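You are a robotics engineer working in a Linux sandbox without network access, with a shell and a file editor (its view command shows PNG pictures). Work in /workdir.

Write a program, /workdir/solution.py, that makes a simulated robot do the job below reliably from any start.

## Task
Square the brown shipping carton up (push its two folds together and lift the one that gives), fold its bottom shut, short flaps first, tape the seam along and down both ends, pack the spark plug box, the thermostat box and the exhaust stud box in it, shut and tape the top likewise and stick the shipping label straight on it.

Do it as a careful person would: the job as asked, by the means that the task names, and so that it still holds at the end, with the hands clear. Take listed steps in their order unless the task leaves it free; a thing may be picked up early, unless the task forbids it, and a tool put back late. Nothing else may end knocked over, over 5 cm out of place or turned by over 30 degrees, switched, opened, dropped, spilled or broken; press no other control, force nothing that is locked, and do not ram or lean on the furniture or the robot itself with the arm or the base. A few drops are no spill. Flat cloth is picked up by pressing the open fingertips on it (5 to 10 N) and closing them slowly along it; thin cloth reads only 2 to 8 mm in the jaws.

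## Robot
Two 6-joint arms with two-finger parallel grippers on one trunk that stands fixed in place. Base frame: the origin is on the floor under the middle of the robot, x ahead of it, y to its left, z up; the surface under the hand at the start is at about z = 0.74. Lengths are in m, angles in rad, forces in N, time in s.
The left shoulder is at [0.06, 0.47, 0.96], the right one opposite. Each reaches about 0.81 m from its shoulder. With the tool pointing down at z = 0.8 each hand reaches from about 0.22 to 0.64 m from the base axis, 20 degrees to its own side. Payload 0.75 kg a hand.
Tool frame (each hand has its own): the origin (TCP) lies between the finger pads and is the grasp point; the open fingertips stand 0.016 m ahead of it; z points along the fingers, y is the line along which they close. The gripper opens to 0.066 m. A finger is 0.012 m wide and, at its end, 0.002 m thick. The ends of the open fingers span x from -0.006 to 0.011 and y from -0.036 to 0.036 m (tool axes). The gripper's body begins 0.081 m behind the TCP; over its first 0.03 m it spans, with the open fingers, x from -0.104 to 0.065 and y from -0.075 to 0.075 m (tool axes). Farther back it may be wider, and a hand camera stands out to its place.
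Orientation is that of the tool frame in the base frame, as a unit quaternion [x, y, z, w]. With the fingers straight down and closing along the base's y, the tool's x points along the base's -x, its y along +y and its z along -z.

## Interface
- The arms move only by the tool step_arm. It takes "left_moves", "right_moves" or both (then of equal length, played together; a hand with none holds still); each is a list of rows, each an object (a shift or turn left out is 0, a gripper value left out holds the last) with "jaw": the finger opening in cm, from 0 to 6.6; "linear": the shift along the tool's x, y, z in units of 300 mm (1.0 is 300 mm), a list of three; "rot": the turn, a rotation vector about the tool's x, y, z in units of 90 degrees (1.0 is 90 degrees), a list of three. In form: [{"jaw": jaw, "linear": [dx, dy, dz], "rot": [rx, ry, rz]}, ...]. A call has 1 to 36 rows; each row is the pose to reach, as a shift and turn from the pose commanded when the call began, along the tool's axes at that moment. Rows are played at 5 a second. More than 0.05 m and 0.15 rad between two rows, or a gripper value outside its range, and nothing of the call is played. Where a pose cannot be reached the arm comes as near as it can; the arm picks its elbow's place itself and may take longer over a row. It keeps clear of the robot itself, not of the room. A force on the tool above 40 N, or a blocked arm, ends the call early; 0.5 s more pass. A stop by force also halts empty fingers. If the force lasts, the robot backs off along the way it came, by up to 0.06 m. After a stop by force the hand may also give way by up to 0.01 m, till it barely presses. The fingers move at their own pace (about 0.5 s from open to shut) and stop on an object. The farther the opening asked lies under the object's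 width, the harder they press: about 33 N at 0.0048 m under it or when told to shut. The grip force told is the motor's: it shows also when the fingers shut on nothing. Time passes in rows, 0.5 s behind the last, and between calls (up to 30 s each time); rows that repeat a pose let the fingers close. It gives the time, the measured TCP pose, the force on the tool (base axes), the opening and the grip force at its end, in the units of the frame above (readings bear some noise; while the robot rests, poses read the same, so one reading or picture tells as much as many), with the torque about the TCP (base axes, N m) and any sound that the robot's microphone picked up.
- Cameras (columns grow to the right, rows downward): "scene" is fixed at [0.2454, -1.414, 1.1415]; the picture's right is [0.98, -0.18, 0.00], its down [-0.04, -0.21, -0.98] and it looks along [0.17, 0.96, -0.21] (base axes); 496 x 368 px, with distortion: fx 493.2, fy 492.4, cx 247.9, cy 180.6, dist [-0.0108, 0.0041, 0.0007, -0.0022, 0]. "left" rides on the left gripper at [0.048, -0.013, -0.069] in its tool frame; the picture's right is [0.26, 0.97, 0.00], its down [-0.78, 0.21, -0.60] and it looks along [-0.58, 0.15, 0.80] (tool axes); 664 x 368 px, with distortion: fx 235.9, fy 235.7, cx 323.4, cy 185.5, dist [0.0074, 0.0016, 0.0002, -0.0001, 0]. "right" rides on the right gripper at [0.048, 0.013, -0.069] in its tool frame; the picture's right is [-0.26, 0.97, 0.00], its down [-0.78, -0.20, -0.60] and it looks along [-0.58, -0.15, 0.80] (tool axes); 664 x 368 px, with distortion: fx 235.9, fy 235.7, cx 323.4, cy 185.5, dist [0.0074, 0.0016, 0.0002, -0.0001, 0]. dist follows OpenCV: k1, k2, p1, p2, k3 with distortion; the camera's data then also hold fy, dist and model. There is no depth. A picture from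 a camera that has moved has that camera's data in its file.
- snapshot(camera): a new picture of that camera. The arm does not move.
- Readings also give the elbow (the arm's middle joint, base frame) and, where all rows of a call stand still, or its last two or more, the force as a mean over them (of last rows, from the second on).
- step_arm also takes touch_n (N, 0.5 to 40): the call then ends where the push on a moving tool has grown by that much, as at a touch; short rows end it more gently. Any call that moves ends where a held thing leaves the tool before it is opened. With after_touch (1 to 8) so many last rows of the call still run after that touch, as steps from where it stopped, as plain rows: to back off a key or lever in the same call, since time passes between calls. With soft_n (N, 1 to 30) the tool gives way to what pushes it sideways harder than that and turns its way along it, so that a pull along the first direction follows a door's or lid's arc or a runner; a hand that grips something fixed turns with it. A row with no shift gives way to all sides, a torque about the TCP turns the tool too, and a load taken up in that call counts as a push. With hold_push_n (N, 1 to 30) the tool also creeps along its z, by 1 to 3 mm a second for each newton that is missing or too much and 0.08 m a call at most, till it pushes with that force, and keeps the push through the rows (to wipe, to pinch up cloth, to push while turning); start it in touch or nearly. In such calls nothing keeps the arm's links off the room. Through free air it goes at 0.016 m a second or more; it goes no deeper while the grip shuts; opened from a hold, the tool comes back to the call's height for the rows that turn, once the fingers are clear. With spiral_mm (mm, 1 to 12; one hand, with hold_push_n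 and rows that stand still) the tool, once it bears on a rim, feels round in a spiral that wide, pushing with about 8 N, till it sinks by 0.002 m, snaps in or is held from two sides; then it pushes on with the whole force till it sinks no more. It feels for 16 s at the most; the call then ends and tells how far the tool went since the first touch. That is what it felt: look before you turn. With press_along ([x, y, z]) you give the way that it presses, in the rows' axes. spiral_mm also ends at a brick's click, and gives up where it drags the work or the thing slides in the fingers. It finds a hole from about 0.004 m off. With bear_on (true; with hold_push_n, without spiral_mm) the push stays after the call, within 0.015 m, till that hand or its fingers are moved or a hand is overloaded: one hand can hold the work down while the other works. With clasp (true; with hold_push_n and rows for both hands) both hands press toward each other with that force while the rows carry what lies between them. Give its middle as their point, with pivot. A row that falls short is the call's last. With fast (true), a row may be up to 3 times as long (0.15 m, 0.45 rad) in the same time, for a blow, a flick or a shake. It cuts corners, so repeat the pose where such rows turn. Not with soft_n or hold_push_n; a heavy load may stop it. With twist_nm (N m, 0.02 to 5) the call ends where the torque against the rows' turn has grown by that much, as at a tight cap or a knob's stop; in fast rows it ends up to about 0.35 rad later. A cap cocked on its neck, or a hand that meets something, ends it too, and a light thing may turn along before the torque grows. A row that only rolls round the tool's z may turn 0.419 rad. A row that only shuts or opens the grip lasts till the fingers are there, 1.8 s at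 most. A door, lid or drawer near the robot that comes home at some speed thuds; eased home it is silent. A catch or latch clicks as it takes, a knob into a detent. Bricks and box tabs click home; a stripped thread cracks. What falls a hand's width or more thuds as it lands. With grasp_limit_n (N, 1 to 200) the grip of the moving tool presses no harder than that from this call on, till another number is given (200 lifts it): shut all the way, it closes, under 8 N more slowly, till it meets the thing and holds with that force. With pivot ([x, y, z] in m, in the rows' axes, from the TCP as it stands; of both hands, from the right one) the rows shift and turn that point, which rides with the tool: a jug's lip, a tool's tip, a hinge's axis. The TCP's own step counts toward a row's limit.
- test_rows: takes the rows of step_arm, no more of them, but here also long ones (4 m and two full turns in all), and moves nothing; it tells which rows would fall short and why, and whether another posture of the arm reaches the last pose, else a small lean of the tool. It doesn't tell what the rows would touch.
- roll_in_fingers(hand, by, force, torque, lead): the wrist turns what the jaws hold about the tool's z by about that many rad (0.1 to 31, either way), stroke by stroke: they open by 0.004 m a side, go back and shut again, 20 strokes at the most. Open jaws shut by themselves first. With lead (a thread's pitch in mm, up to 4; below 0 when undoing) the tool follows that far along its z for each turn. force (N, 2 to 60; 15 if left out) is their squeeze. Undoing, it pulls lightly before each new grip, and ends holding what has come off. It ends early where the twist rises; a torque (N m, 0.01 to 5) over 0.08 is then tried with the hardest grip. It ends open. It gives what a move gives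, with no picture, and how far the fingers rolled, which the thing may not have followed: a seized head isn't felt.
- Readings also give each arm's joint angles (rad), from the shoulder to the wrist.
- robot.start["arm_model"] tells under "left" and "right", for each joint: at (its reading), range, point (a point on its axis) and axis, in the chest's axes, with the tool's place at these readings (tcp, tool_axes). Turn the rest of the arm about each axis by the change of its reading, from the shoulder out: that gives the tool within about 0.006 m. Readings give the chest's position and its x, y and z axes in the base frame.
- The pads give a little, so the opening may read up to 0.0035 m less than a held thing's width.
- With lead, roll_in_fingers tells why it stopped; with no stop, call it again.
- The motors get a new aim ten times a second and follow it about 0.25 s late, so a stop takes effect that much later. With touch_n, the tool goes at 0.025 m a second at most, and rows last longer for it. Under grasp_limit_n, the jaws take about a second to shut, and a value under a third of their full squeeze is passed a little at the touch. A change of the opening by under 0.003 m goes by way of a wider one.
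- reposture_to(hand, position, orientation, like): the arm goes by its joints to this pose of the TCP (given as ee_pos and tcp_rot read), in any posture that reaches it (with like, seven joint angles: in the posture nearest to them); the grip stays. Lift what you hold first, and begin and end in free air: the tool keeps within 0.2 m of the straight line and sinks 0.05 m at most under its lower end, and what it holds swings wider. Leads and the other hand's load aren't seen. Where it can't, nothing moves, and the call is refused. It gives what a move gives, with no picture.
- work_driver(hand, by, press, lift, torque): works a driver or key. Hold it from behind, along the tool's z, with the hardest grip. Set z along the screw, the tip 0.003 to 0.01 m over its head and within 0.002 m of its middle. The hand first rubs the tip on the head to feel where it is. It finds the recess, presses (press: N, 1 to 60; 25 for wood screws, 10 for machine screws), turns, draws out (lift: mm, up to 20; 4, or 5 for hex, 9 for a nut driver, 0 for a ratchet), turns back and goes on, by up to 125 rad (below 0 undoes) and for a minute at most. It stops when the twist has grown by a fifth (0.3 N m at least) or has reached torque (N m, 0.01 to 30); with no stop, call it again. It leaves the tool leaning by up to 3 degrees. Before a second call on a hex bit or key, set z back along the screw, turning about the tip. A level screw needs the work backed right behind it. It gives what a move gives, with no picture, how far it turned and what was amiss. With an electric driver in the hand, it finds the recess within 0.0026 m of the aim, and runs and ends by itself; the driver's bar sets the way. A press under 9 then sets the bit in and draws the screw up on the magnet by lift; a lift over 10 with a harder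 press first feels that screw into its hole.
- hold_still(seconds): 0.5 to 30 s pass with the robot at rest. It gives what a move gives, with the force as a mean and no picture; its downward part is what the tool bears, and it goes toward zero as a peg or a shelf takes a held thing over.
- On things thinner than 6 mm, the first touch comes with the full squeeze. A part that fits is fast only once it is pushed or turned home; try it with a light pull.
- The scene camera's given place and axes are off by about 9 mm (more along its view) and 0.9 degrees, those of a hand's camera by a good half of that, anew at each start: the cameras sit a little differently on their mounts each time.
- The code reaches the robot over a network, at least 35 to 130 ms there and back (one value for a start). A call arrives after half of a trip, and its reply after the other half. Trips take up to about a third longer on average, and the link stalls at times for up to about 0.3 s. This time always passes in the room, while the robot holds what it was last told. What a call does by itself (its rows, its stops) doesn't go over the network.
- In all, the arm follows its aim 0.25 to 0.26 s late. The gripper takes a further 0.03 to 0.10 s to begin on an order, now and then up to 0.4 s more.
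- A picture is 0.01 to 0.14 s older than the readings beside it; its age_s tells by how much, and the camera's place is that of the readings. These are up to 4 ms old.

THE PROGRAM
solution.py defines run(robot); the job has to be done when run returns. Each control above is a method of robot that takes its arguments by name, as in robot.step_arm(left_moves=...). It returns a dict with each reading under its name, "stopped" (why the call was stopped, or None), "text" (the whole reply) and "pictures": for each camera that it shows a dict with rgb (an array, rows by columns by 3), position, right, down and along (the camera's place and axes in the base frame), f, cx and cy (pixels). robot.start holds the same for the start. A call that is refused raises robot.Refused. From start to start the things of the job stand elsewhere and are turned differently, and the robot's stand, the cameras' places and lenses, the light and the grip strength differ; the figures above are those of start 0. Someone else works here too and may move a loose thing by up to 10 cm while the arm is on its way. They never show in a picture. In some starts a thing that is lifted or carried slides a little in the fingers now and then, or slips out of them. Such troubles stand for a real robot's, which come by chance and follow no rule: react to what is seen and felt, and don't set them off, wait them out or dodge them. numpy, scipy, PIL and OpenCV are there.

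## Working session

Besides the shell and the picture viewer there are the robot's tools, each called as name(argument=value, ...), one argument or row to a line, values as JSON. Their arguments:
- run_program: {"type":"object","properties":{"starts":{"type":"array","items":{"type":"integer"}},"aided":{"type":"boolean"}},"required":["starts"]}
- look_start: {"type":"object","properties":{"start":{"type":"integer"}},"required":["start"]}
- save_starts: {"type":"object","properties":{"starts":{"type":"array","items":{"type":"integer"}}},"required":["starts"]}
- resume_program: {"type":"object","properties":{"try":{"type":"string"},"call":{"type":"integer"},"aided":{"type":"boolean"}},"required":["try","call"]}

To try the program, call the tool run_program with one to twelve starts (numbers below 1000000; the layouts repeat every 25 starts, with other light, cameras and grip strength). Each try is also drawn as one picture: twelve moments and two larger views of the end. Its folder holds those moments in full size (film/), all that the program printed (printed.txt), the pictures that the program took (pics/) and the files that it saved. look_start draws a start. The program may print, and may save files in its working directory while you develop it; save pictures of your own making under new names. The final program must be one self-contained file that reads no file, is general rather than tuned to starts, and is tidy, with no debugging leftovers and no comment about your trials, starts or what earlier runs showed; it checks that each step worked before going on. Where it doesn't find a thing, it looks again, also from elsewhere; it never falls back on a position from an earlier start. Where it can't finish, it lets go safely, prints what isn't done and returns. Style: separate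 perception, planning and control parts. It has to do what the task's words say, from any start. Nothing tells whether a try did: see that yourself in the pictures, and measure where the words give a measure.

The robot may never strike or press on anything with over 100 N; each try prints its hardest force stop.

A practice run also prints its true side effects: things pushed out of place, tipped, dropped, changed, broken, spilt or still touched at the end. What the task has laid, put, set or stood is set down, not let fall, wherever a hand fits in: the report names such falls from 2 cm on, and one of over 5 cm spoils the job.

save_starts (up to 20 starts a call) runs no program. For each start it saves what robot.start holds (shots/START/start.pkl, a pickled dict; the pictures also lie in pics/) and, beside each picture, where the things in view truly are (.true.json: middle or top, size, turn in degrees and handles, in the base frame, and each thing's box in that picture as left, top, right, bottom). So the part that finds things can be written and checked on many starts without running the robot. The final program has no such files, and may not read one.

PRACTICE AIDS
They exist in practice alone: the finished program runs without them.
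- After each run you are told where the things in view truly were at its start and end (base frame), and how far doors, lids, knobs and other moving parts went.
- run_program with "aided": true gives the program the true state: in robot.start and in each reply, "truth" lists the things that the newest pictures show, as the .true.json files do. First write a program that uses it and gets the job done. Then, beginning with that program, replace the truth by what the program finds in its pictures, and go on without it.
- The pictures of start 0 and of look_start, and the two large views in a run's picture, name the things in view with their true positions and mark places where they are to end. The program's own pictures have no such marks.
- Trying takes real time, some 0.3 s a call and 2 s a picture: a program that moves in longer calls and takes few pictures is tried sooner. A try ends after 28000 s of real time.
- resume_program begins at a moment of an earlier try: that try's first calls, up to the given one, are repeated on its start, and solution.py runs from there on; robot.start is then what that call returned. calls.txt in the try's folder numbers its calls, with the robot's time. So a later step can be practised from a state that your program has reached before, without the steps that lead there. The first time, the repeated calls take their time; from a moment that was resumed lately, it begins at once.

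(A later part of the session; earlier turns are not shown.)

```bash
cd /workdir; sed -n '/^def gun_silhouettes/,/^def carton_has_moved/p' src/e_things.py; cat src/f_world.py src/j_grasp.py
```

```text
def gun_silhouettes(view, red):
    """The Silhouettes of the tape gun's red parts, and of those together with its tape."""
    labels = cv2.connectedComponents(closed(red | view.mask("tape"), 7).astype(np.uint8))[1]
    return [Silhouette(view, mask, view.pale_mask) for mask in (red, np.isin(labels, labels[red]))]


def gun_misfit(pairs, pose, red=GUN_RED, tape=GUN_TAPE):
    red, tape = [pose(part) for part in red], [pose(part) for part in tape]
    return np.concatenate([np.append(reds.misfit(red), whole.misfit(red + tape)) for reds, whole in pairs])


def find_gun(views, table):
    """The pose of the tape gun where it lies on the table, on either side; or None."""
    reds = [(view, patch(view, opened(view.mask("red"), 3), table, 0.045, 0.3, 0.001)) for view in views]
    pairs = [gun_silhouettes(view, red) for view, red in reds if red is not None]
    if not pairs:
        return None
    starts = [(*pairs[0][0].middle(0.045)[:2], yaw) for yaw in np.arange(-2, 4)]

    def fit(side, *parts):
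        def pose(place):
            return on_table(*place, GUN_HEIGHT) @ Pose((0.17, -0.045, 0)) @ side
        best, share = fit_model(lambda place: gun_misfit(pairs, pose(place), *parts), starts, vec(0.05, 0.05, 1))
        return share, pose(best)
    off, gun = min(fit(Pose()), fit(GUN_UPSIDE_DOWN, GUN_BACK_RED, GUN_BACK_TAPE), key=lambda found: found[0])
    in_sight = any(view.shows(view.project(gun([GUN_NECK.p, GUN_MIDDLE.p]))).all() for view in views)
    return gun if off < 0.15 and in_sight else None


def gun_offset(one, other):
    """How far apart two poses of the tape gun are, by its middle or by its turn."""
    shift, turn = (one @ GUN_MIDDLE).gap(other @ GUN_MIDDLE)
    return max(shift, 0.1 * turn)


def gun_lies_at(view, pose):
    """Whether the tape gun's red handle and roll show where this pose has them."""
    red = grown(view.mask("red"), 7)
    regions = [view.covered(pose(part)) & ~view.robot_mask for part in GUN_RED[:2]]
    return all((red & region).sum() >= 0.6 * region.sum() - 100 for region in regions)


def track_gun(view, expected):
    """The pose of the tape gun in the other hand, or None. It may have slid and turned between the pads."""
    silhouettes = []
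    for colour, part in (("red", GUN_RED[0]), ("tape", GUN_TAPE[0])):
        mask = pieces_at(opened(closed(view.mask(colour), 3), 3), grown(view.covered(expected(part)), 15), 400)
        if mask is None:
            return None
        silhouettes.append(Silhouette(view, mask, view.pale_mask))

    def pose(e):
        return expected @ GUN_NECK @ Pose(e[:3], rot(e[3:])) @ GUN_NECK.inverse()
    e, off = fit_model(lambda e: gun_misfit([silhouettes], pose(e)), [np.zeros(6)],
                       vec(0.01, 0.0005, 0.004, 0.002, 0.08, 0.002))
    return pose(e) if off < 0.3 else None


def roller_aside(view, gun, top):
    """How far beside the seam the gun's roller is, seen along the seam by the band of tape that runs onto it; or None."""
    tape = view.mask("tape") - 1.0 * ~(view.mask("tape") | view.robot_mask)
    offsets = np.arange(-0.07, 0.0701, 0.001)
    band = gun(np.linspace((-0.008, -0.005, 0), (-0.026, 0.02, 0), 8))
    profile = sample(tape, view.project(band + offsets[:, None, None] * top.R[:, 1])).mean(1)
    fits = np.convolve(profile, np.repeat((-1, 1, -1), (10, 49, 10)), "same") / 69
    note("band", round(fits.max(), 2), round(top.local(gun.p)[1] + offsets[fits.argmax()], 4))
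    return top.local(gun.p)[1] + offsets[fits.argmax()] if fits.max() > 0.5 else None


def carton_silhouettes(views, guess, gun):
    silhouettes = []
    for view in views:
        mask = view.mask("card") | view.mask("tape")
        for part in GUN_TAPE if gun else ():
            mask &= ~grown(view.covered(gun(part)), 9)
        expected = view.covered(np.vstack([panel.edges for panel in guess.panels()]))
        mask = pieces_at(opened(closed(mask, 5), 5), expected, 1500)
        if mask is not None:
            silhouettes.append(Silhouette(view, binary_fill_holes(mask), view.pale_mask))
    return silhouettes


def carton_mismatch(silhouettes, carton):
    """How much of the silhouettes the carton leaves uncovered and how much ground it covers, as a share of their area.
    What is dark may be the carton's inside or may hide it, and counts little."""
    shares = []
    for silhouette in silhouettes:
        view, mask = silhouette.view, silhouette.mask
        differs = mask ^ np.any([view.covered(panel.corners) for panel in carton.panels()], 0)
        shares.append(np.where(mask | view.pale_mask, 1, 0.08)[differs].sum() / mask.sum())
    return np.mean(shares)


def fit_carton(silhouettes, guess, looseness):
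    """The carton with its place, skew and free flaps fitted, and its mismatch."""
    free = (guess.flaps < SHUT_FLAP) & [[True], [not guess.upright]]

    def carton(e):
        flaps = guess.flaps.copy()
        flaps[free] += e[4:]
        fitted = Carton(Pose(guess.pose.p + (*e[:2], 0), rot_z(e[2]) @ guess.pose.R), guess.skew + e[3], flaps)
        return fitted if guess.upright else fitted.resting()
    spread = vec(*vec(0.01, 0.01, 0.05) * looseness, 0.05
                 if (guess.flaps < SHUT_FLAP).all() else 0.01, *[0.05] * free.sum())
    e, _ = fit_model(lambda e: all_misfits(silhouettes, [panel.edges for panel in carton(e).panels()]),
                     [0 * spread], spread, (25 * looseness, 10, 4, 1.5))
    return carton(e), carton_mismatch(silhouettes, carton(e))


def likely_cartons(silhouettes, guesses):
    """The shapes and turns that the guessed cartons may have taken, laid over the silhouettes; the best come first."""
    def middle(silhouette, pixels, carton):
        hull = cv2.convexHull(np.clip(pixels, 0, silhouette.view.size).astype(np.float32))
        moments = cv2.moments(hull)
        return silhouette.view.on_plane([vec(moments["m10"], moments["m01"]) / (moments["m00"] + 1e-9)],
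                                        carton.pose.p)[0]

    shapes, cartons = [], []
    for guess in {guess.upright: guess for guess in guesses[::-1]}.values():
        shapes += ([guess.folded(*angles) for angles in FLAP_RESTS] if guess.upright else
                   [lying_carton(flat_under(guess), skew * DEG) for skew in (5, 35, 72)])
    for shape, turn in product(guesses + shapes, np.arange(-75, 76, 15) * DEG):
        carton = shape.moved(Pose(shape.pose.p, rot_z(turn) @ shape.pose.R))
        corners = np.vstack([panel.corners for panel in carton.panels()])
        shift = np.mean([middle(s, s.rim, carton) - middle(s, s.view.project(corners, s.camera), carton)
                         for s in silhouettes], 0)
        cartons.append(carton.moved(carton.pose + shift))
    return sorted(cartons, key=partial(carton_mismatch, silhouettes))


def track_carton(views, guesses, gun, thorough):
    """The carton as fitted from the best of some guesses, of which the first is preferred, and its mismatch.
    If none of them fits well, or the search is to be thorough, other shapes and places are tried too."""
    silhouettes = carton_silhouettes(views, guesses[0], gun)
    if not silhouettes:
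        return None, np.inf
    fits = [fit_carton(silhouettes, guess, 1) for guess in guesses]

    def best():
        return min(fits, key=lambda fit: fit[1] - 0.004 * (fit is fits[0]))
    for needed in (thorough, False):
        if needed or best()[1] > 0.05:
            fits += [fit_carton(silhouettes, guess, 3) for guess in likely_cartons(silhouettes, guesses)[:6]]
            guesses = [best()[0]]
            fits.append(fit_carton(silhouettes, guesses[0], 1))
    return best()


def carton_has_moved(view, carton, gun):


class World:
    """What is known of the things on the table. The tape gun is not listed while held, nor a box once packed."""

    def __init__(self):
        self.table = self.leaflet = self.feeder = self.gun = self.carton = self.carried = None
        self.goods = {}

    @property
    def furniture(self):
        return ROBOT_STAND + [FEEDER.at(self.feeder), LABEL.at(self.feeder)] + ([self.leaflet] if self.leaflet else [])

    @property
    def fixtures(self):
        """The things that are to stay where they are."""
        return self.furniture + ([GUN.at(self.gun)] if self.gun else [])

    @property
    def things(self):
        return self.fixtures + list(self.goods.values())

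    def obstacles(self, but=None, carton=None):
        if not self.carton:
            return ROBOT_STAND + UNSEEN
        goods = [box for name, box in self.goods.items() if box is not but and name != self.carried]
        return [TABLE_TOP, *self.fixtures, *(carton or self.carton).panels(), *goods]


# =============================================================================
# Planning: taking and setting down the goods
# =============================================================================

GRIP_DEPTH, HOVER = 0.02, 0.055
# Where the goods go, in the order of packing: along and across the carton, and their turn.
PACKING = {"spark plug box": (0, -0.04, 90 * DEG), "exhaust stud box": (0.041, 0.035, 0),
           "thermostat box": (-0.025, 0.035, 0)}


def room(arm, poses, obstacles, jaw=JAW_OPEN, least_ease=-5 * DEG):
    """The arm's smallest gap to the obstacles at these tool poses; -1 if it cannot take them with ease."""
    ease, bend = arm.chain.best_bend(poses, arm.bend)
    if ease < least_ease:
        return -1.0
    return min(arm_spheres(arm, arm.chain.solve(pose, bend), jaw).gaps(obstacles).min() for pose in poses)


class Grasp:
    """A way to take a box across its x axis. The tool may tilt and shift along the box, and may meet it
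    askew or leaning, in which case the closing jaws turn the box their way."""

    def __init__(self, arm, box, half_turn, tilt, shift, askew, lean):
        self.arm, self.box, self.tilt, self.way = arm, box, tilt, (half_turn, tilt, shift, askew, lean)
        point = vec(0, shift * box.size[1], max(0, box.size[2] / 2 - GRIP_DEPTH))
        R = pointing(np.pi / 2 + half_turn, np.pi / 2 - tilt)
        self.hold = tips_at(point, R)
        self.pose = box.pose @ tips_at(point - 0.009 * np.tan(lean) * EX, rot_z(askew) @ rot_y(lean) @ R)

    def adapted(self, box):
        """The same grasp on the box as it is seen now, or None if that is not about where it was."""
        turn = wrap(box.pose.yaw - self.box.pose.yaw, np.pi)
        if (box.size != self.box.size).any() or max(np.linalg.norm(box.pose.p - self.box.pose.p), 0.08 * abs(turn)) > 0.014:
            return None
        return Grasp(self.arm, Block(Pose(box.pose.p, rot_z(turn) @ self.box.pose.R), box.size), *self.way)


def grasps(arms, box, obstacles, plain=False):
    """The grasps that the arms have room for, plainest first."""
    tilts = vec(0, 10, -10, 20, -20, 27, -27, 34, -34, 42, -42, 50, -50) * DEG
    ways = (product(tilts[:5], [0], [0], [0]) if plain else
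            product(tilts, (0, 0.25, -0.25), vec(0, 12, -12, 25, -25) * DEG, vec(0, 10, -10, 20, -20) * DEG))
    for tilt, shift, askew, lean in sorted(ways, key=lambda way: np.abs(way) @ (1, 2, 2, 3)):
        width = box.size[0] / np.cos(askew) / np.cos(lean) + 0.012 * abs(askew) + 0.018 * abs(lean)
        for arm, half_turn in product(arms, (0, np.pi)) if width < JAW_OPEN - 0.0059 else ():
            grasp = Grasp(arm, box, half_turn, tilt, shift, askew, lean)
            if room(arm, [grasp.pose + HOVER * EZ, grasp.pose], obstacles) > 0.007:
                yield grasp


def plan_packing(arms, box, name, carton, obstacles):
    """The grasp and the tool's pose in the carton that leave the hand most room, or None."""
    along, across, turn = PACKING[name]
    options, panels = [], carton.panels()
    for grasp in grasps(arms, box, obstacles, plain=True):
        for half_turn in (0, np.pi):
            foot = carton.pose @ Pose((along, across, -SHORT_CREASE), rot_z(turn + half_turn))
            for lean in np.arange(-20, 21, 5) * DEG:
                low_edge = Pose(EX * np.sign(lean) * box.size[0] / 2)
                pose = foot @ low_edge @ Pose(R=rot_y(lean)) @ Pose(EZ * box.size[2] / 2 - low_edge.p) @ grasp.hold
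                gap = room(grasp.arm, [pose + 0.1 * EZ, pose + 0.05 * EZ, pose], panels, box.size[0] + 0.008)
                if gap > -0.003:
                    options.append((min(gap, 0.015) - 0.03 * abs(lean) - 0.005 * abs(grasp.tilt), grasp, pose))
    return max(options, key=lambda option: option[0])[1:] if options else None
```

```bash
cd /workdir; sed -n '/    def stop(self, gap/,/^class Taping/p' src/k_moves.py; cat src/l_layout.py; grep -n '#' src/a_shape.py src/b_kin.py src/d_calib.py src/h_plan.py src/i_route.py | grep -v '====' | cut -c1-170
```

```text
    def stop(self, gap, height, opened=0.0):
        R = pointing(0, np.interp(opened / DEG, (6, 45, 100), (67, 47, 41)) * DEG)
        return self.flat @ Pose(vec(-FLAT_HALF - gap, 0, height) - R @ self.STOPPING_TIP, R)

    def right_hand(self, point, dip, tip):
        R = pointing(np.pi, dip, np.pi / 2)
        return self.flat @ Pose(point - R @ tip, R)

    def push(self, gap, height):
        return self.right_hand(vec(FLAT_HALF + gap, 0, height), 69 * DEG, self.LIFTING_TIP)

    @staticmethod
    def fold(opened):
        return vec(FLAT_HALF - WIDTH + WIDTH * np.cos(opened), 0, BOARD + WIDTH * np.sin(opened))

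    def lift(self, opened, squeeze=0.025, lean=0.0):
        x, z, dip = between(opened / DEG, (6, 30, 60, 90), (-squeeze, -0.008, -0.003, 0),
                            (-0.001, -0.003, -0.006, -0.006), (69, 63, 55, 55))
        return self.right_hand(self.fold(opened) + (x, 0, z), dip * DEG + lean, self.LIFTING_TIP)

    def bend(self, stage):
        opened, shift, press, dip = between(stage, range(6), (94, 110, 130, 110, 90, 70),
                                            (0, 0, 0.02, 0.02, 0.02, 0.02),
                                            (0.015, 0.015, 0.008, 0.004, 0.002, 0), (92, 100, 100, 100, 92, 92))
        return self.right_hand(self.fold(opened * DEG) + (shift - self.SPAN, 0, BOARD - press),
                               dip * DEG, self.BEARING_TIP)


class Standing(Manoeuvre):
    """A hand pinches the lying carton's upper flap, at a slant to its edge, and stands the carton on end."""
    LIFT = 0.018

    def __init__(self, arm, carton, station, slant, camera_up):
        self.arm, self.carton, self.goal = arm, carton, station
        side = arm.chain.side
        R = axes((-side * np.sin(slant), 0, -np.cos(slant)), x=side * (-1 if camera_up else 1) * EX)
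        self.pinch = tips_at(vec(0.02 * side, -BOARD / 2, FLAP - 0.03), R)
        astride = tips_at(carton.flap(2)(self.pinch(FINGERTIP)) - 0.005 * EZ, self.hold(0).R)
        self.ways = {arm: [astride @ Pose(-0.06 * EZ) - 0.02 * EZ, astride,
                           *(self.hold(share) for share in np.linspace(0, 1, 6)),
                           self.hold(1) @ Pose(-0.06 * EZ)]}
        self.jaws = {arm: 0.055}
        self.cartons = [self.carton_at(share, sag).resting() for share in np.linspace(0.2, 1, 5) for sag in (0.15, 0)]

    def carton_at(self, share, sag=0.0):
        """The carton at a share of its way; as it hangs from the flap, its turn may stay behind by the share sag."""
        start = self.carton.pose
        pose = Pose(start.toward(self.goal, share).p, start.toward(self.goal, share - sag).R)
        return self.carton.moved(pose).resting(self.LIFT * min(1, 2 * share))

    def hold(self, share):
        return self.carton_at(share).flap(2, 0, -26 * DEG * max(0, 1 - 3 * share)) @ self.pinch


class ShortFolding(Manoeuvre):
    """Each hand pushes the short flap on its side far enough in that it stays; this also squares the carton."""
    start, OVERBEND = 0, 158 * DEG

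    def __init__(self, arms, carton):
        self.carton = carton
        self.ways = {arm: [self.push(arm, 0, 0.035) + 0.04 * EZ, self.push(arm, 0, 0.012), self.push(arm, np.pi / 2),
                           self.push(arm, self.OVERBEND)] for arm in arms}
        self.jaws, self.cartons = dict.fromkeys(arms, SHUT), [carton]

    def push(self, arm, angle, gap=0.0):
        squared = (np.pi / 2 - self.carton.skew) * np.clip(angle / (70 * DEG), 0, 1)
        carton = Carton(self.carton.pose @ Pose(R=rot_z(-squared / 4)), self.carton.skew + squared)
        out, dip = between(angle / DEG, (0, 45, 90, 130, 150), (0.055, 0.055, 0.04, 0.036, 0.034), (45, 57, 70, 85, 85))
        k = end_wall(arm)
        R = pointing(heading(carton.wall(k).R[:, 1]), dip * DEG, -arm.chain.side * np.pi / 2)
        return tips_at(carton.flap(k, 0, angle)((0, -BOARD - 0.002 - gap, out)), R)


def end_wall(arm):
    return 3 if arm.name == "left" else 1


def long_wall(arm):
    return 2 if arm.name == "left" else 0


class LongFolding(Manoeuvre):
    """The left hand folds the far long flap down and the right hand the near one."""

    def __init__(self, arms, carton):
        self.carton = carton
        self.start = min(-1 * DEG, carton.flaps[0, ::2].min())
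        self.ways = {arm: [self.push(arm, self.start, 0.016) + 0.06 * EZ, self.push(arm, self.start, 0.016),
                           self.push(arm, 0),
                           self.push(arm, 100 * DEG)] for arm in arms}
        self.jaws, self.cartons = dict(zip(arms, (SHUT, JAW_OPEN))), [carton]

    def push(self, arm, angle, gap=0.0):
        """Where the flap leans outward, the fingertips keep below its edge and the fingers' sides push."""
        yaw, turn = self.carton.pose.yaw, np.interp(angle / DEG, (0, 70), (22, 10)) * DEG
        R = pointing(yaw - turn, 40 * DEG, -np.pi / 2) if arm.name == "left" else pointing(yaw + np.pi / 2, 60 * DEG)
        edge = self.carton.flap(long_wall(arm), 0, angle) @ Pose(FLAP * EZ, rot_x(min(0, angle)))
        return tips_at(edge((0, -BOARD - 0.005 - gap, -0.02 + 0.004 * min(0, angle))), R)


class Splaying(Manoeuvre):
    """Both hands bend the long flaps outward, to make room for the hand that packs."""
    start, OVERBEND, REST = 0, -100 * DEG, -52 * DEG

    def __init__(self, arms, carton):
        self.carton = carton
        self.ways = {arm: [self.push(arm, 0, 0.025) + 0.05 * EZ, self.push(arm, 0, 0.025),
                           self.push(arm, self.OVERBEND)]
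                     for arm in arms}
        self.jaws, self.cartons = dict.fromkeys(arms, SHUT), [carton.folded(0, self.OVERBEND)]

    def push(self, arm, angle, gap=0.0):
        R = pointing(self.carton.pose.yaw + np.pi * (arm.name == "right"), 55 * DEG)
        return tips_at(self.carton.flap(long_wall(arm), 0, angle)((0, 0.002 + gap, 0.06)), R)


class Clasping(Manoeuvre):
    """Both hands press their open fingertips on the carton's ends and take it through some poses."""

    def __init__(self, arms, carton, poses, tilts, rolls, height):
        self.carton, self.poses, self.height, self.last = carton, poses, height, len(poses) - 1
        self.tilts, self.rolls = dict(zip(arms, np.radians(tilts))), dict(zip(arms, np.radians(rolls)))
        self.ways = {arm: [self.clasp(arm, 0, 0.05) + 0.04 * EZ,
                           *(self.clasp(arm, stage) for stage in range(len(poses))),
                           self.clasp(arm, self.last, 0.03)] for arm in arms}
        self.jaws, self.cartons = dict.fromkeys(arms, 0.06), [carton.moved(pose) for pose in poses]

    def clasp(self, arm, stage, gap=0.0):
        k = min(int(stage), self.last - 1)
        wall = self.carton.moved(self.poses[k].toward(self.poses[k + 1], stage - k)).wall(end_wall(arm))
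        tilt = np.interp(stage, range(len(self.poses)), self.tilts[arm])
        R = wall.R @ axes(EY, x=-EZ) @ rot_z(self.rolls[arm]) @ rot_y(tilt)
        return tips_at(wall((0, -BOARD - gap - 0.004 * abs(np.sin(tilt)), self.height)), R)


def carrying(arms, carton, station, tilts=(30, 30), rolls=(-20, 20)):
    goal = Pose((*station.p[:2], carton.pose.p[2] + 0.003), station.R)
    return Clasping(arms, carton, [carton.pose, goal], [(tilt, tilt) for tilt in tilts], rolls, -0.005)


def turning_over(arms, carton, station, roll=-40):
    aloft = on_table(min(station.p[0], 0.38), -0.06, -np.pi / 2, 0.2)
    poses = [carton.pose, *(aloft @ Pose(R=rot_x(-angle * DEG)) for angle in (0, 60, 120, 180)),
             *(station @ Pose(height * EZ, rot_x(np.pi)) for height in (0.09, 0.052))]
    return Clasping(arms, carton, poses, [(30, 25, 8, -8, -25, -35, -35)] * 2, (roll, 20), -0.015)


class Taping(Manoeuvre):


# =============================================================================
# Planning: where on the table to work
# =============================================================================

def appraise(make, fixtures, at_least):
    """The least merit of the manoeuvres that a function yields, and those; it gives up below at_least."""
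    merit, manoeuvres = 1.0, []
    try:
        for manoeuvre in make():
            manoeuvres.append(manoeuvre)
            merit = min(merit, manoeuvre.merit(fixtures, at_least))
            if merit <= at_least:
                break
    except Failure:
        merit = -np.inf
    return merit, manoeuvres


def choose(options, fixtures, what):
    """Of options, each a cost and a function that yields manoeuvres, the manoeuvres with the best merit less cost."""
    best, chosen = -2.5, None
    for cost, make in sorted(options, key=lambda option: option[0]):
        if 1 - cost > best:
            merit, manoeuvres = appraise(make, fixtures, best + cost)
            if merit - cost > best:
                best, chosen = merit - cost, manoeuvres
    if not chosen:
        raise Failure(f"there is no room or reach for {what}")
    return chosen


def upright_carton(station, on_flaps):
    return Carton(station, flaps=[[0] * 4, [0 if on_flaps else np.pi / 2] * 4]).resting()


def stations(table, ideal, xs, ys, yaws):
    """Places for the carton on the table, each with a cost for being off the ideal and for a corner that overhangs."""
    for place in product(xs, ys, vec(*yaws) * DEG):
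        overhang = table.distance(Block(on_table(*place), (LENGTH + 0.02, WIDTH + 0.02, 0)).corners).max()
        if overhang < 0.04:
            yield np.linalg.norm((place - ideal) * (4, 4, 1.2)) + 12 * overhang, on_table(*place)


def plan_taping_station(arms, table, fixtures):
    def work(station):
        for on_flaps in (False, True):
            carton = upright_carton(station, on_flaps).folded(np.pi / 2, np.pi / 2)
            taping = Taping(arms, carton)
            yield from (taping, taping.steadying, carrying(arms, carton, station))
    places = stations(table, vec(0.36, -0.17, -59 * DEG), np.arange(0.34, 0.45, 0.02),
                      np.arange(-0.2, -0.15, 0.015), (-56, -59, -62, -65))
    manoeuvres = choose([(cost, partial(work, station)) for cost, station in places], fixtures, "taping")
    return station_of(manoeuvres[0].cartons[0]), manoeuvres


def plan_folding_station(arms, table, fixtures, taping_station):
    def work(station):
        low, tall = upright_carton(station, False), upright_carton(station, True)
        yield LongFolding(arms, low.folded(np.pi / 2, Splaying.REST))
        yield Splaying(arms, low)
        yield ShortFolding(arms, low)
        yield ShortFolding(arms, Carton(tall.pose, SPRUNG_BACK))
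        yield LongFolding(arms, tall.folded(np.pi / 2, 0))
        yield carrying(arms, low.folded(np.pi / 2, 0), taping_station)
        yield turning_over(arms, upright_carton(taping_station, True).folded(np.pi / 2, np.pi / 2), station)
    places = stations(table, vec(0.36, 0, -75 * DEG), np.arange(0.3, 0.45, 0.015),
                      np.arange(-0.1, 0.05, 0.02), (-91, -83, -75, -67, -59))
    manoeuvres = choose([(cost, partial(work, station)) for cost, station in places], fixtures, "folding")
    return station_of(manoeuvres[0].carton), manoeuvres


def station_of(carton):
    return on_table(*carton.pose.p[:2], carton.pose.yaw)


def plan_standing(arms, fixtures, carton, station):
    """A Standing that ends at the station or, where that is cramped, short of it."""
    def work(arm, goal, slant, camera_up):
        yield Standing(arm, carton, goal, slant * DEG, camera_up)
    goals = [(0, station)] + [(5 * short, on_table(*(station.p - short * EY)[:2], carton.pose.yaw))
                              for short in (0.04, 0.08)]
    grips = ((30, False), (20, False), (10, False), (42, False), (42, True), (30, True), (20, True))
    options = [(0.005 * abs(slant - 30) + cost, partial(work, arm, goal, slant, camera_up))
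               for arm in arms for cost, goal in goals for slant, camera_up in grips]
    return choose(options, fixtures, "standing the carton up")[0]


def erecting(arms, fixtures, flat, station):
    """The manoeuvres that take the carton from where it lies flat to its station."""
    yield Squaring(arms, flat)
    yield plan_standing(arms, fixtures, Squaring.result(flat), station)


def plan_squaring_station(arms, table, fixtures, station):
    places = stations(table, vec(0.37, -0.18, -90 * DEG), (0.32, 0.335, *np.arange(0.35, 0.46, 0.02)),
                      (-0.22, -0.2, -0.18, -0.16), (-96, -90, -84, -76))
    manoeuvres = choose([(cost, partial(erecting, arms, fixtures, flat, station)) for cost, flat in places],
                        fixtures, "squaring")
    return manoeuvres[0].flat, manoeuvres


def plan_sliding(arms, world, flat, goal):
    """A Shifting that takes the flat carton to the goal; where the hands cannot do that, a Sliding toward it."""
    def off(pose):
        return np.linalg.norm([*(pose.p - goal.p), 0.2 * wrap(pose.yaw - goal.yaw)])

    def spare(pose):
        sheet = Block(pose, (2 * FLAT_HALF, 2 * (LONG_CREASE + FLAP), 0.002)).spheres
        return min(0.012,
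                   sheet.gaps(world.fixtures[len(ROBOT_STAND):]).min()) - world.table.distance(pose.p - 0.06 * EX)

    def ways():
        yield from (Shifting(arms, flat, goal, dips) for dips in product((70, 58), (90, 75, 105, 60)))
        shoves = [Shove(edge * np.pi / 2, aside, distance) for edge in range(4) for aside in (-1, -0.4, 0, 0.4, 1)
                  for distance in (0.025, 0.045, 0.07, 0.1)]
        for shove in sorted(shoves, key=lambda shove: off(flat @ shove.result)):
            if spare(flat @ shove.result) > spare(flat) - 0.002:
                yield from (Sliding(arm, flat, shove, dip * DEG, roll)
                            for dip in (75, 95, 60, 112, 130) for roll in (0, np.pi) for arm in arms)
    for way in ways():
        if way.merit(world.fixtures, 0.1) > 0.1:
            return way
    raise Failure("the flat carton cannot be brought within reach")


def slidings(arms, world, flat, goal):
    """The room that it takes to bring the flat carton to the goal, as manoeuvres."""
    for _ in range(4):
        way = plan_sliding(arms, world, flat, goal)
        swept = Manoeuvre(way.ways, way.jaws)
        swept.cartons = [lying_carton(flat.toward(way.goal, share), 2 * DEG) for share in (0.5, 1)]
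        yield swept
        flat = way.goal
        if flat is goal:
            break


def plan_carrying(arms, fixtures, carton, station):
    """The usual way to carry the carton or, where that is cramped, one with the hands turned otherwise."""
    def work(grip):
        yield carrying(arms, carton, station, grip[:2], grip[2:])
    grips = np.array(list(product((30, 50, 20), (30, 40, 50, 20), (-20, 25, -45, 60), (20, 50, 75, -15))))
    costs = np.abs(grips - grips[0]) @ (0.02, 0.02, 0.01, 0.01)
    options = [(cost + 0.5 * (cost > 0), partial(work, grip)) for cost, grip in zip(costs, grips)]
    return choose(options, fixtures, "carrying")[0]


def plan_turning(arms, fixtures, carton, station):
    def work(roll):
        yield turning_over(arms, carton, station, roll)
    return choose([(-0.01 * (roll + 20), partial(work, roll)) for roll in range(-20, -61, -10)],
                  fixtures, "turning over")[0]


def plan_righting(arm, obstacles, gun, goal):
    def work(*choice):
        righting = Righting(arm, gun, goal, *choice)
        yield from (righting, righting.laying)
    choices = product((-0.225, -0.25), (0, 10, -10, 20, -20), (0, np.pi), (90, 72, 108, 55, 125),
                      ((45, 90), (45, 75), (30, 60)))
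    options = [(-10 * (x + 0.225) + 0.03 * abs(lean) + 0.004 * abs(dip - 72),
                partial(work, x, lean * DEG, roll, vec(dip, *dips) * DEG)) for x, lean, roll, dip, dips in choices]
    return choose(options, obstacles, "picking up the tape gun")[0]


def plan_labelling(arms, carton, label):
    """A Peeling and the Labelling that follows from it."""
    def work(peeling, *choice):
        yield peeling
        yield Labelling(peeling, arms[peeling.arm is arms[0]], carton, *choice)
    peelings = [Peeling(arm, label, askew * DEG, roll * np.pi / 2)
                for arm in arms for askew in (0, 12, -12, 25, -25, 38, -38) for roll in (1, -1)]
    peelings = [peeling for peeling in peelings if peeling.volume.gaps(carton.panels()).min() > 0.015]
    options = [(1.5 * abs(peeling.askew) + 0.01 * abs(dip - 60) + 0.05 * roll,
                partial(work, peeling, flap, turn, dip * DEG, roll))
               for peeling in peelings for flap in (1, -1) for turn in (0, np.pi) for dip in (60, 45, 80)
               for roll in (0, np.pi)]
    return choose(options, ROBOT_STAND, "labelling")


def plan_labelling_station(arms, world):
    """Where the carton is or, if it is in the way there, a place to which it can be carried."""
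    carton, here = world.carton, station_of(world.carton)

    def work(station):
        if station is not here:
            yield carrying(arms, carton, station)
        yield from plan_labelling(arms, carton.moved(station).resting(), world.feeder @ LABEL.pose)
    places = stations(world.table, vec(*here.p[:2], here.yaw), (0.31, 0.36), (-0.27, -0.2, 0.0, 0.08), (-60, -90))
    options = [(0, partial(work, here))] + [(0.7 + 0.3 * cost, partial(work, station)) for cost, station in places]
    first = choose(options, ROBOT_STAND, "labelling")[0]
    return station_of(first.cartons[-1]) if first.cartons else here


def parking_places(box, table, reserved, others, side):
    """Places for a box, clear of the reserved Spheres and of other things; the roomy ones to this side come first."""
    places = []
    for x, y, yaw in product(np.arange(0.22, 0.62, 0.015), np.arange(-0.1, 0.52, 0.015), np.arange(0, 180, 30) * DEG):
        if table.distance(vec(x, y, TABLE)) > 0 or reserved.distance(vec(x, y, TABLE + 0.02)) < 0.03:
            continue
        place = standing((x, y, yaw), box.size)
        if table.distance(Block(on_table(x, y, yaw), (box.size + 0.02) * (1, 1, 0)).corners).max() < 1e-6:
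            spare = reserved.gaps([place])[0]
            apart = min(min(other.distance(place.edges).min(), place.distance(other.edges).min()) for other in others)
            if spare > 0.015 and apart > 0.014:
                places.append((2 * min(spare, 0.04) + min(apart, 0.035) + 0.25 * side * y - 0.1 * x, place))
    return [place for _, place in sorted(places, key=lambda entry: -entry[0])]


def plan_parking(arms, name, world, reserved, carton):
    """A grasp and a place for a box that is in the way or cannot be packed from where it is, or None.
    Where the left hand cannot bring it straight to a good place, it is first brought within easy reach."""
    box, left = world.goods[name], arms[:1]
    obstacles = world.obstacles(box)
    others = [other
              for other in world.fixtures + list(world.goods.values()) if isinstance(other, Block) and other is not box]

    def packable(goal):
        return plan_packing(left, goal, name, carton, others + [TABLE_TOP] + carton.panels())

    def handy(goal):
        return any(grasps(left, goal, obstacles, plain=True))
    panels = Spheres(*(panel.spheres.rows for panel in world.carton.panels()))
    for arm, keep_clear, suits in [(arms[0], reserved, packable)] + [(arm, panels, handy) for arm in arms if not handy(box)]:
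        holds = list(islice(grasps([arm], box, obstacles), 4))
        places = parking_places(box, world.table, keep_clear, others, arm.chain.side) if holds else []
        for place in places[:600:2] + places[600::5]:
            for grasp, half_turn in product(holds, (0, np.pi)):
                goal = Block(place.pose @ Pose(R=rot_z(half_turn)), box.size)
                pose = goal.pose @ grasp.hold
                if room(arm, [pose + HOVER * EZ, pose], obstacles) > 0.007:
                    if suits(goal):
                        return grasp, goal
                    break
    return None


def plan_clearing(arms, world, manoeuvres, station):
    """The next box to move, as its name, grasp and new place, or None when all are well placed."""
    carton = upright_carton(station, False).folded(0, Splaying.REST)
    rows = np.vstack([manoeuvre.volume.rows for manoeuvre in manoeuvres])
    reserved, misplaced = Spheres(rows[rows[:, 2] - rows[:, 3] < TABLE + 0.075]), []
    spare = {name: reserved.gaps([box])[0] for name, box in world.goods.items()}
    for name, box in world.goods.items():
        plan = spare[name] > 0.006 and plan_packing(arms[:1], box, name, carton, world.obstacles(box, carton))
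        if plan:
            reserved = Spheres(reserved.rows, hand_spheres(JAW_OPEN).at(plan[0].pose).rows)
        else:
            misplaced.append(name)
    for name in sorted(misplaced, key=lambda name: np.linalg.norm(world.goods[name].pose.p - arms[0].chain.shoulder)):
        plan = plan_parking(arms, name, world, reserved, carton)
        if plan:
            return name, *plan
    if misplaced:
        raise Failure(f"there is no way to put the {misplaced[0]} aside")
    return None
src/b_kin.py:3:# Kinematics
src/b_kin.py:80:        spare[:, 3::2] *= np.minimum(1, np.abs(way[:, 4:5]))  # the straighter the wrist, the faster its two rolls turn
src/d_calib.py:3:# Perception: the flat carton, and the arms' calibration on it
src/d_calib.py:5:# The flat carton's frame: origin in its middle on the table, x from the low fold to the raised one.
src/d_calib.py:10:# A misread wrist turns the tool more than it shifts its tip: errors at the arm's foot make up for the rest.
src/h_plan.py:3:# Planning
src/i_route.py:4:# Planning: ways through free air
src/i_route.py:11:# Where things may be before the table has been looked at.
```

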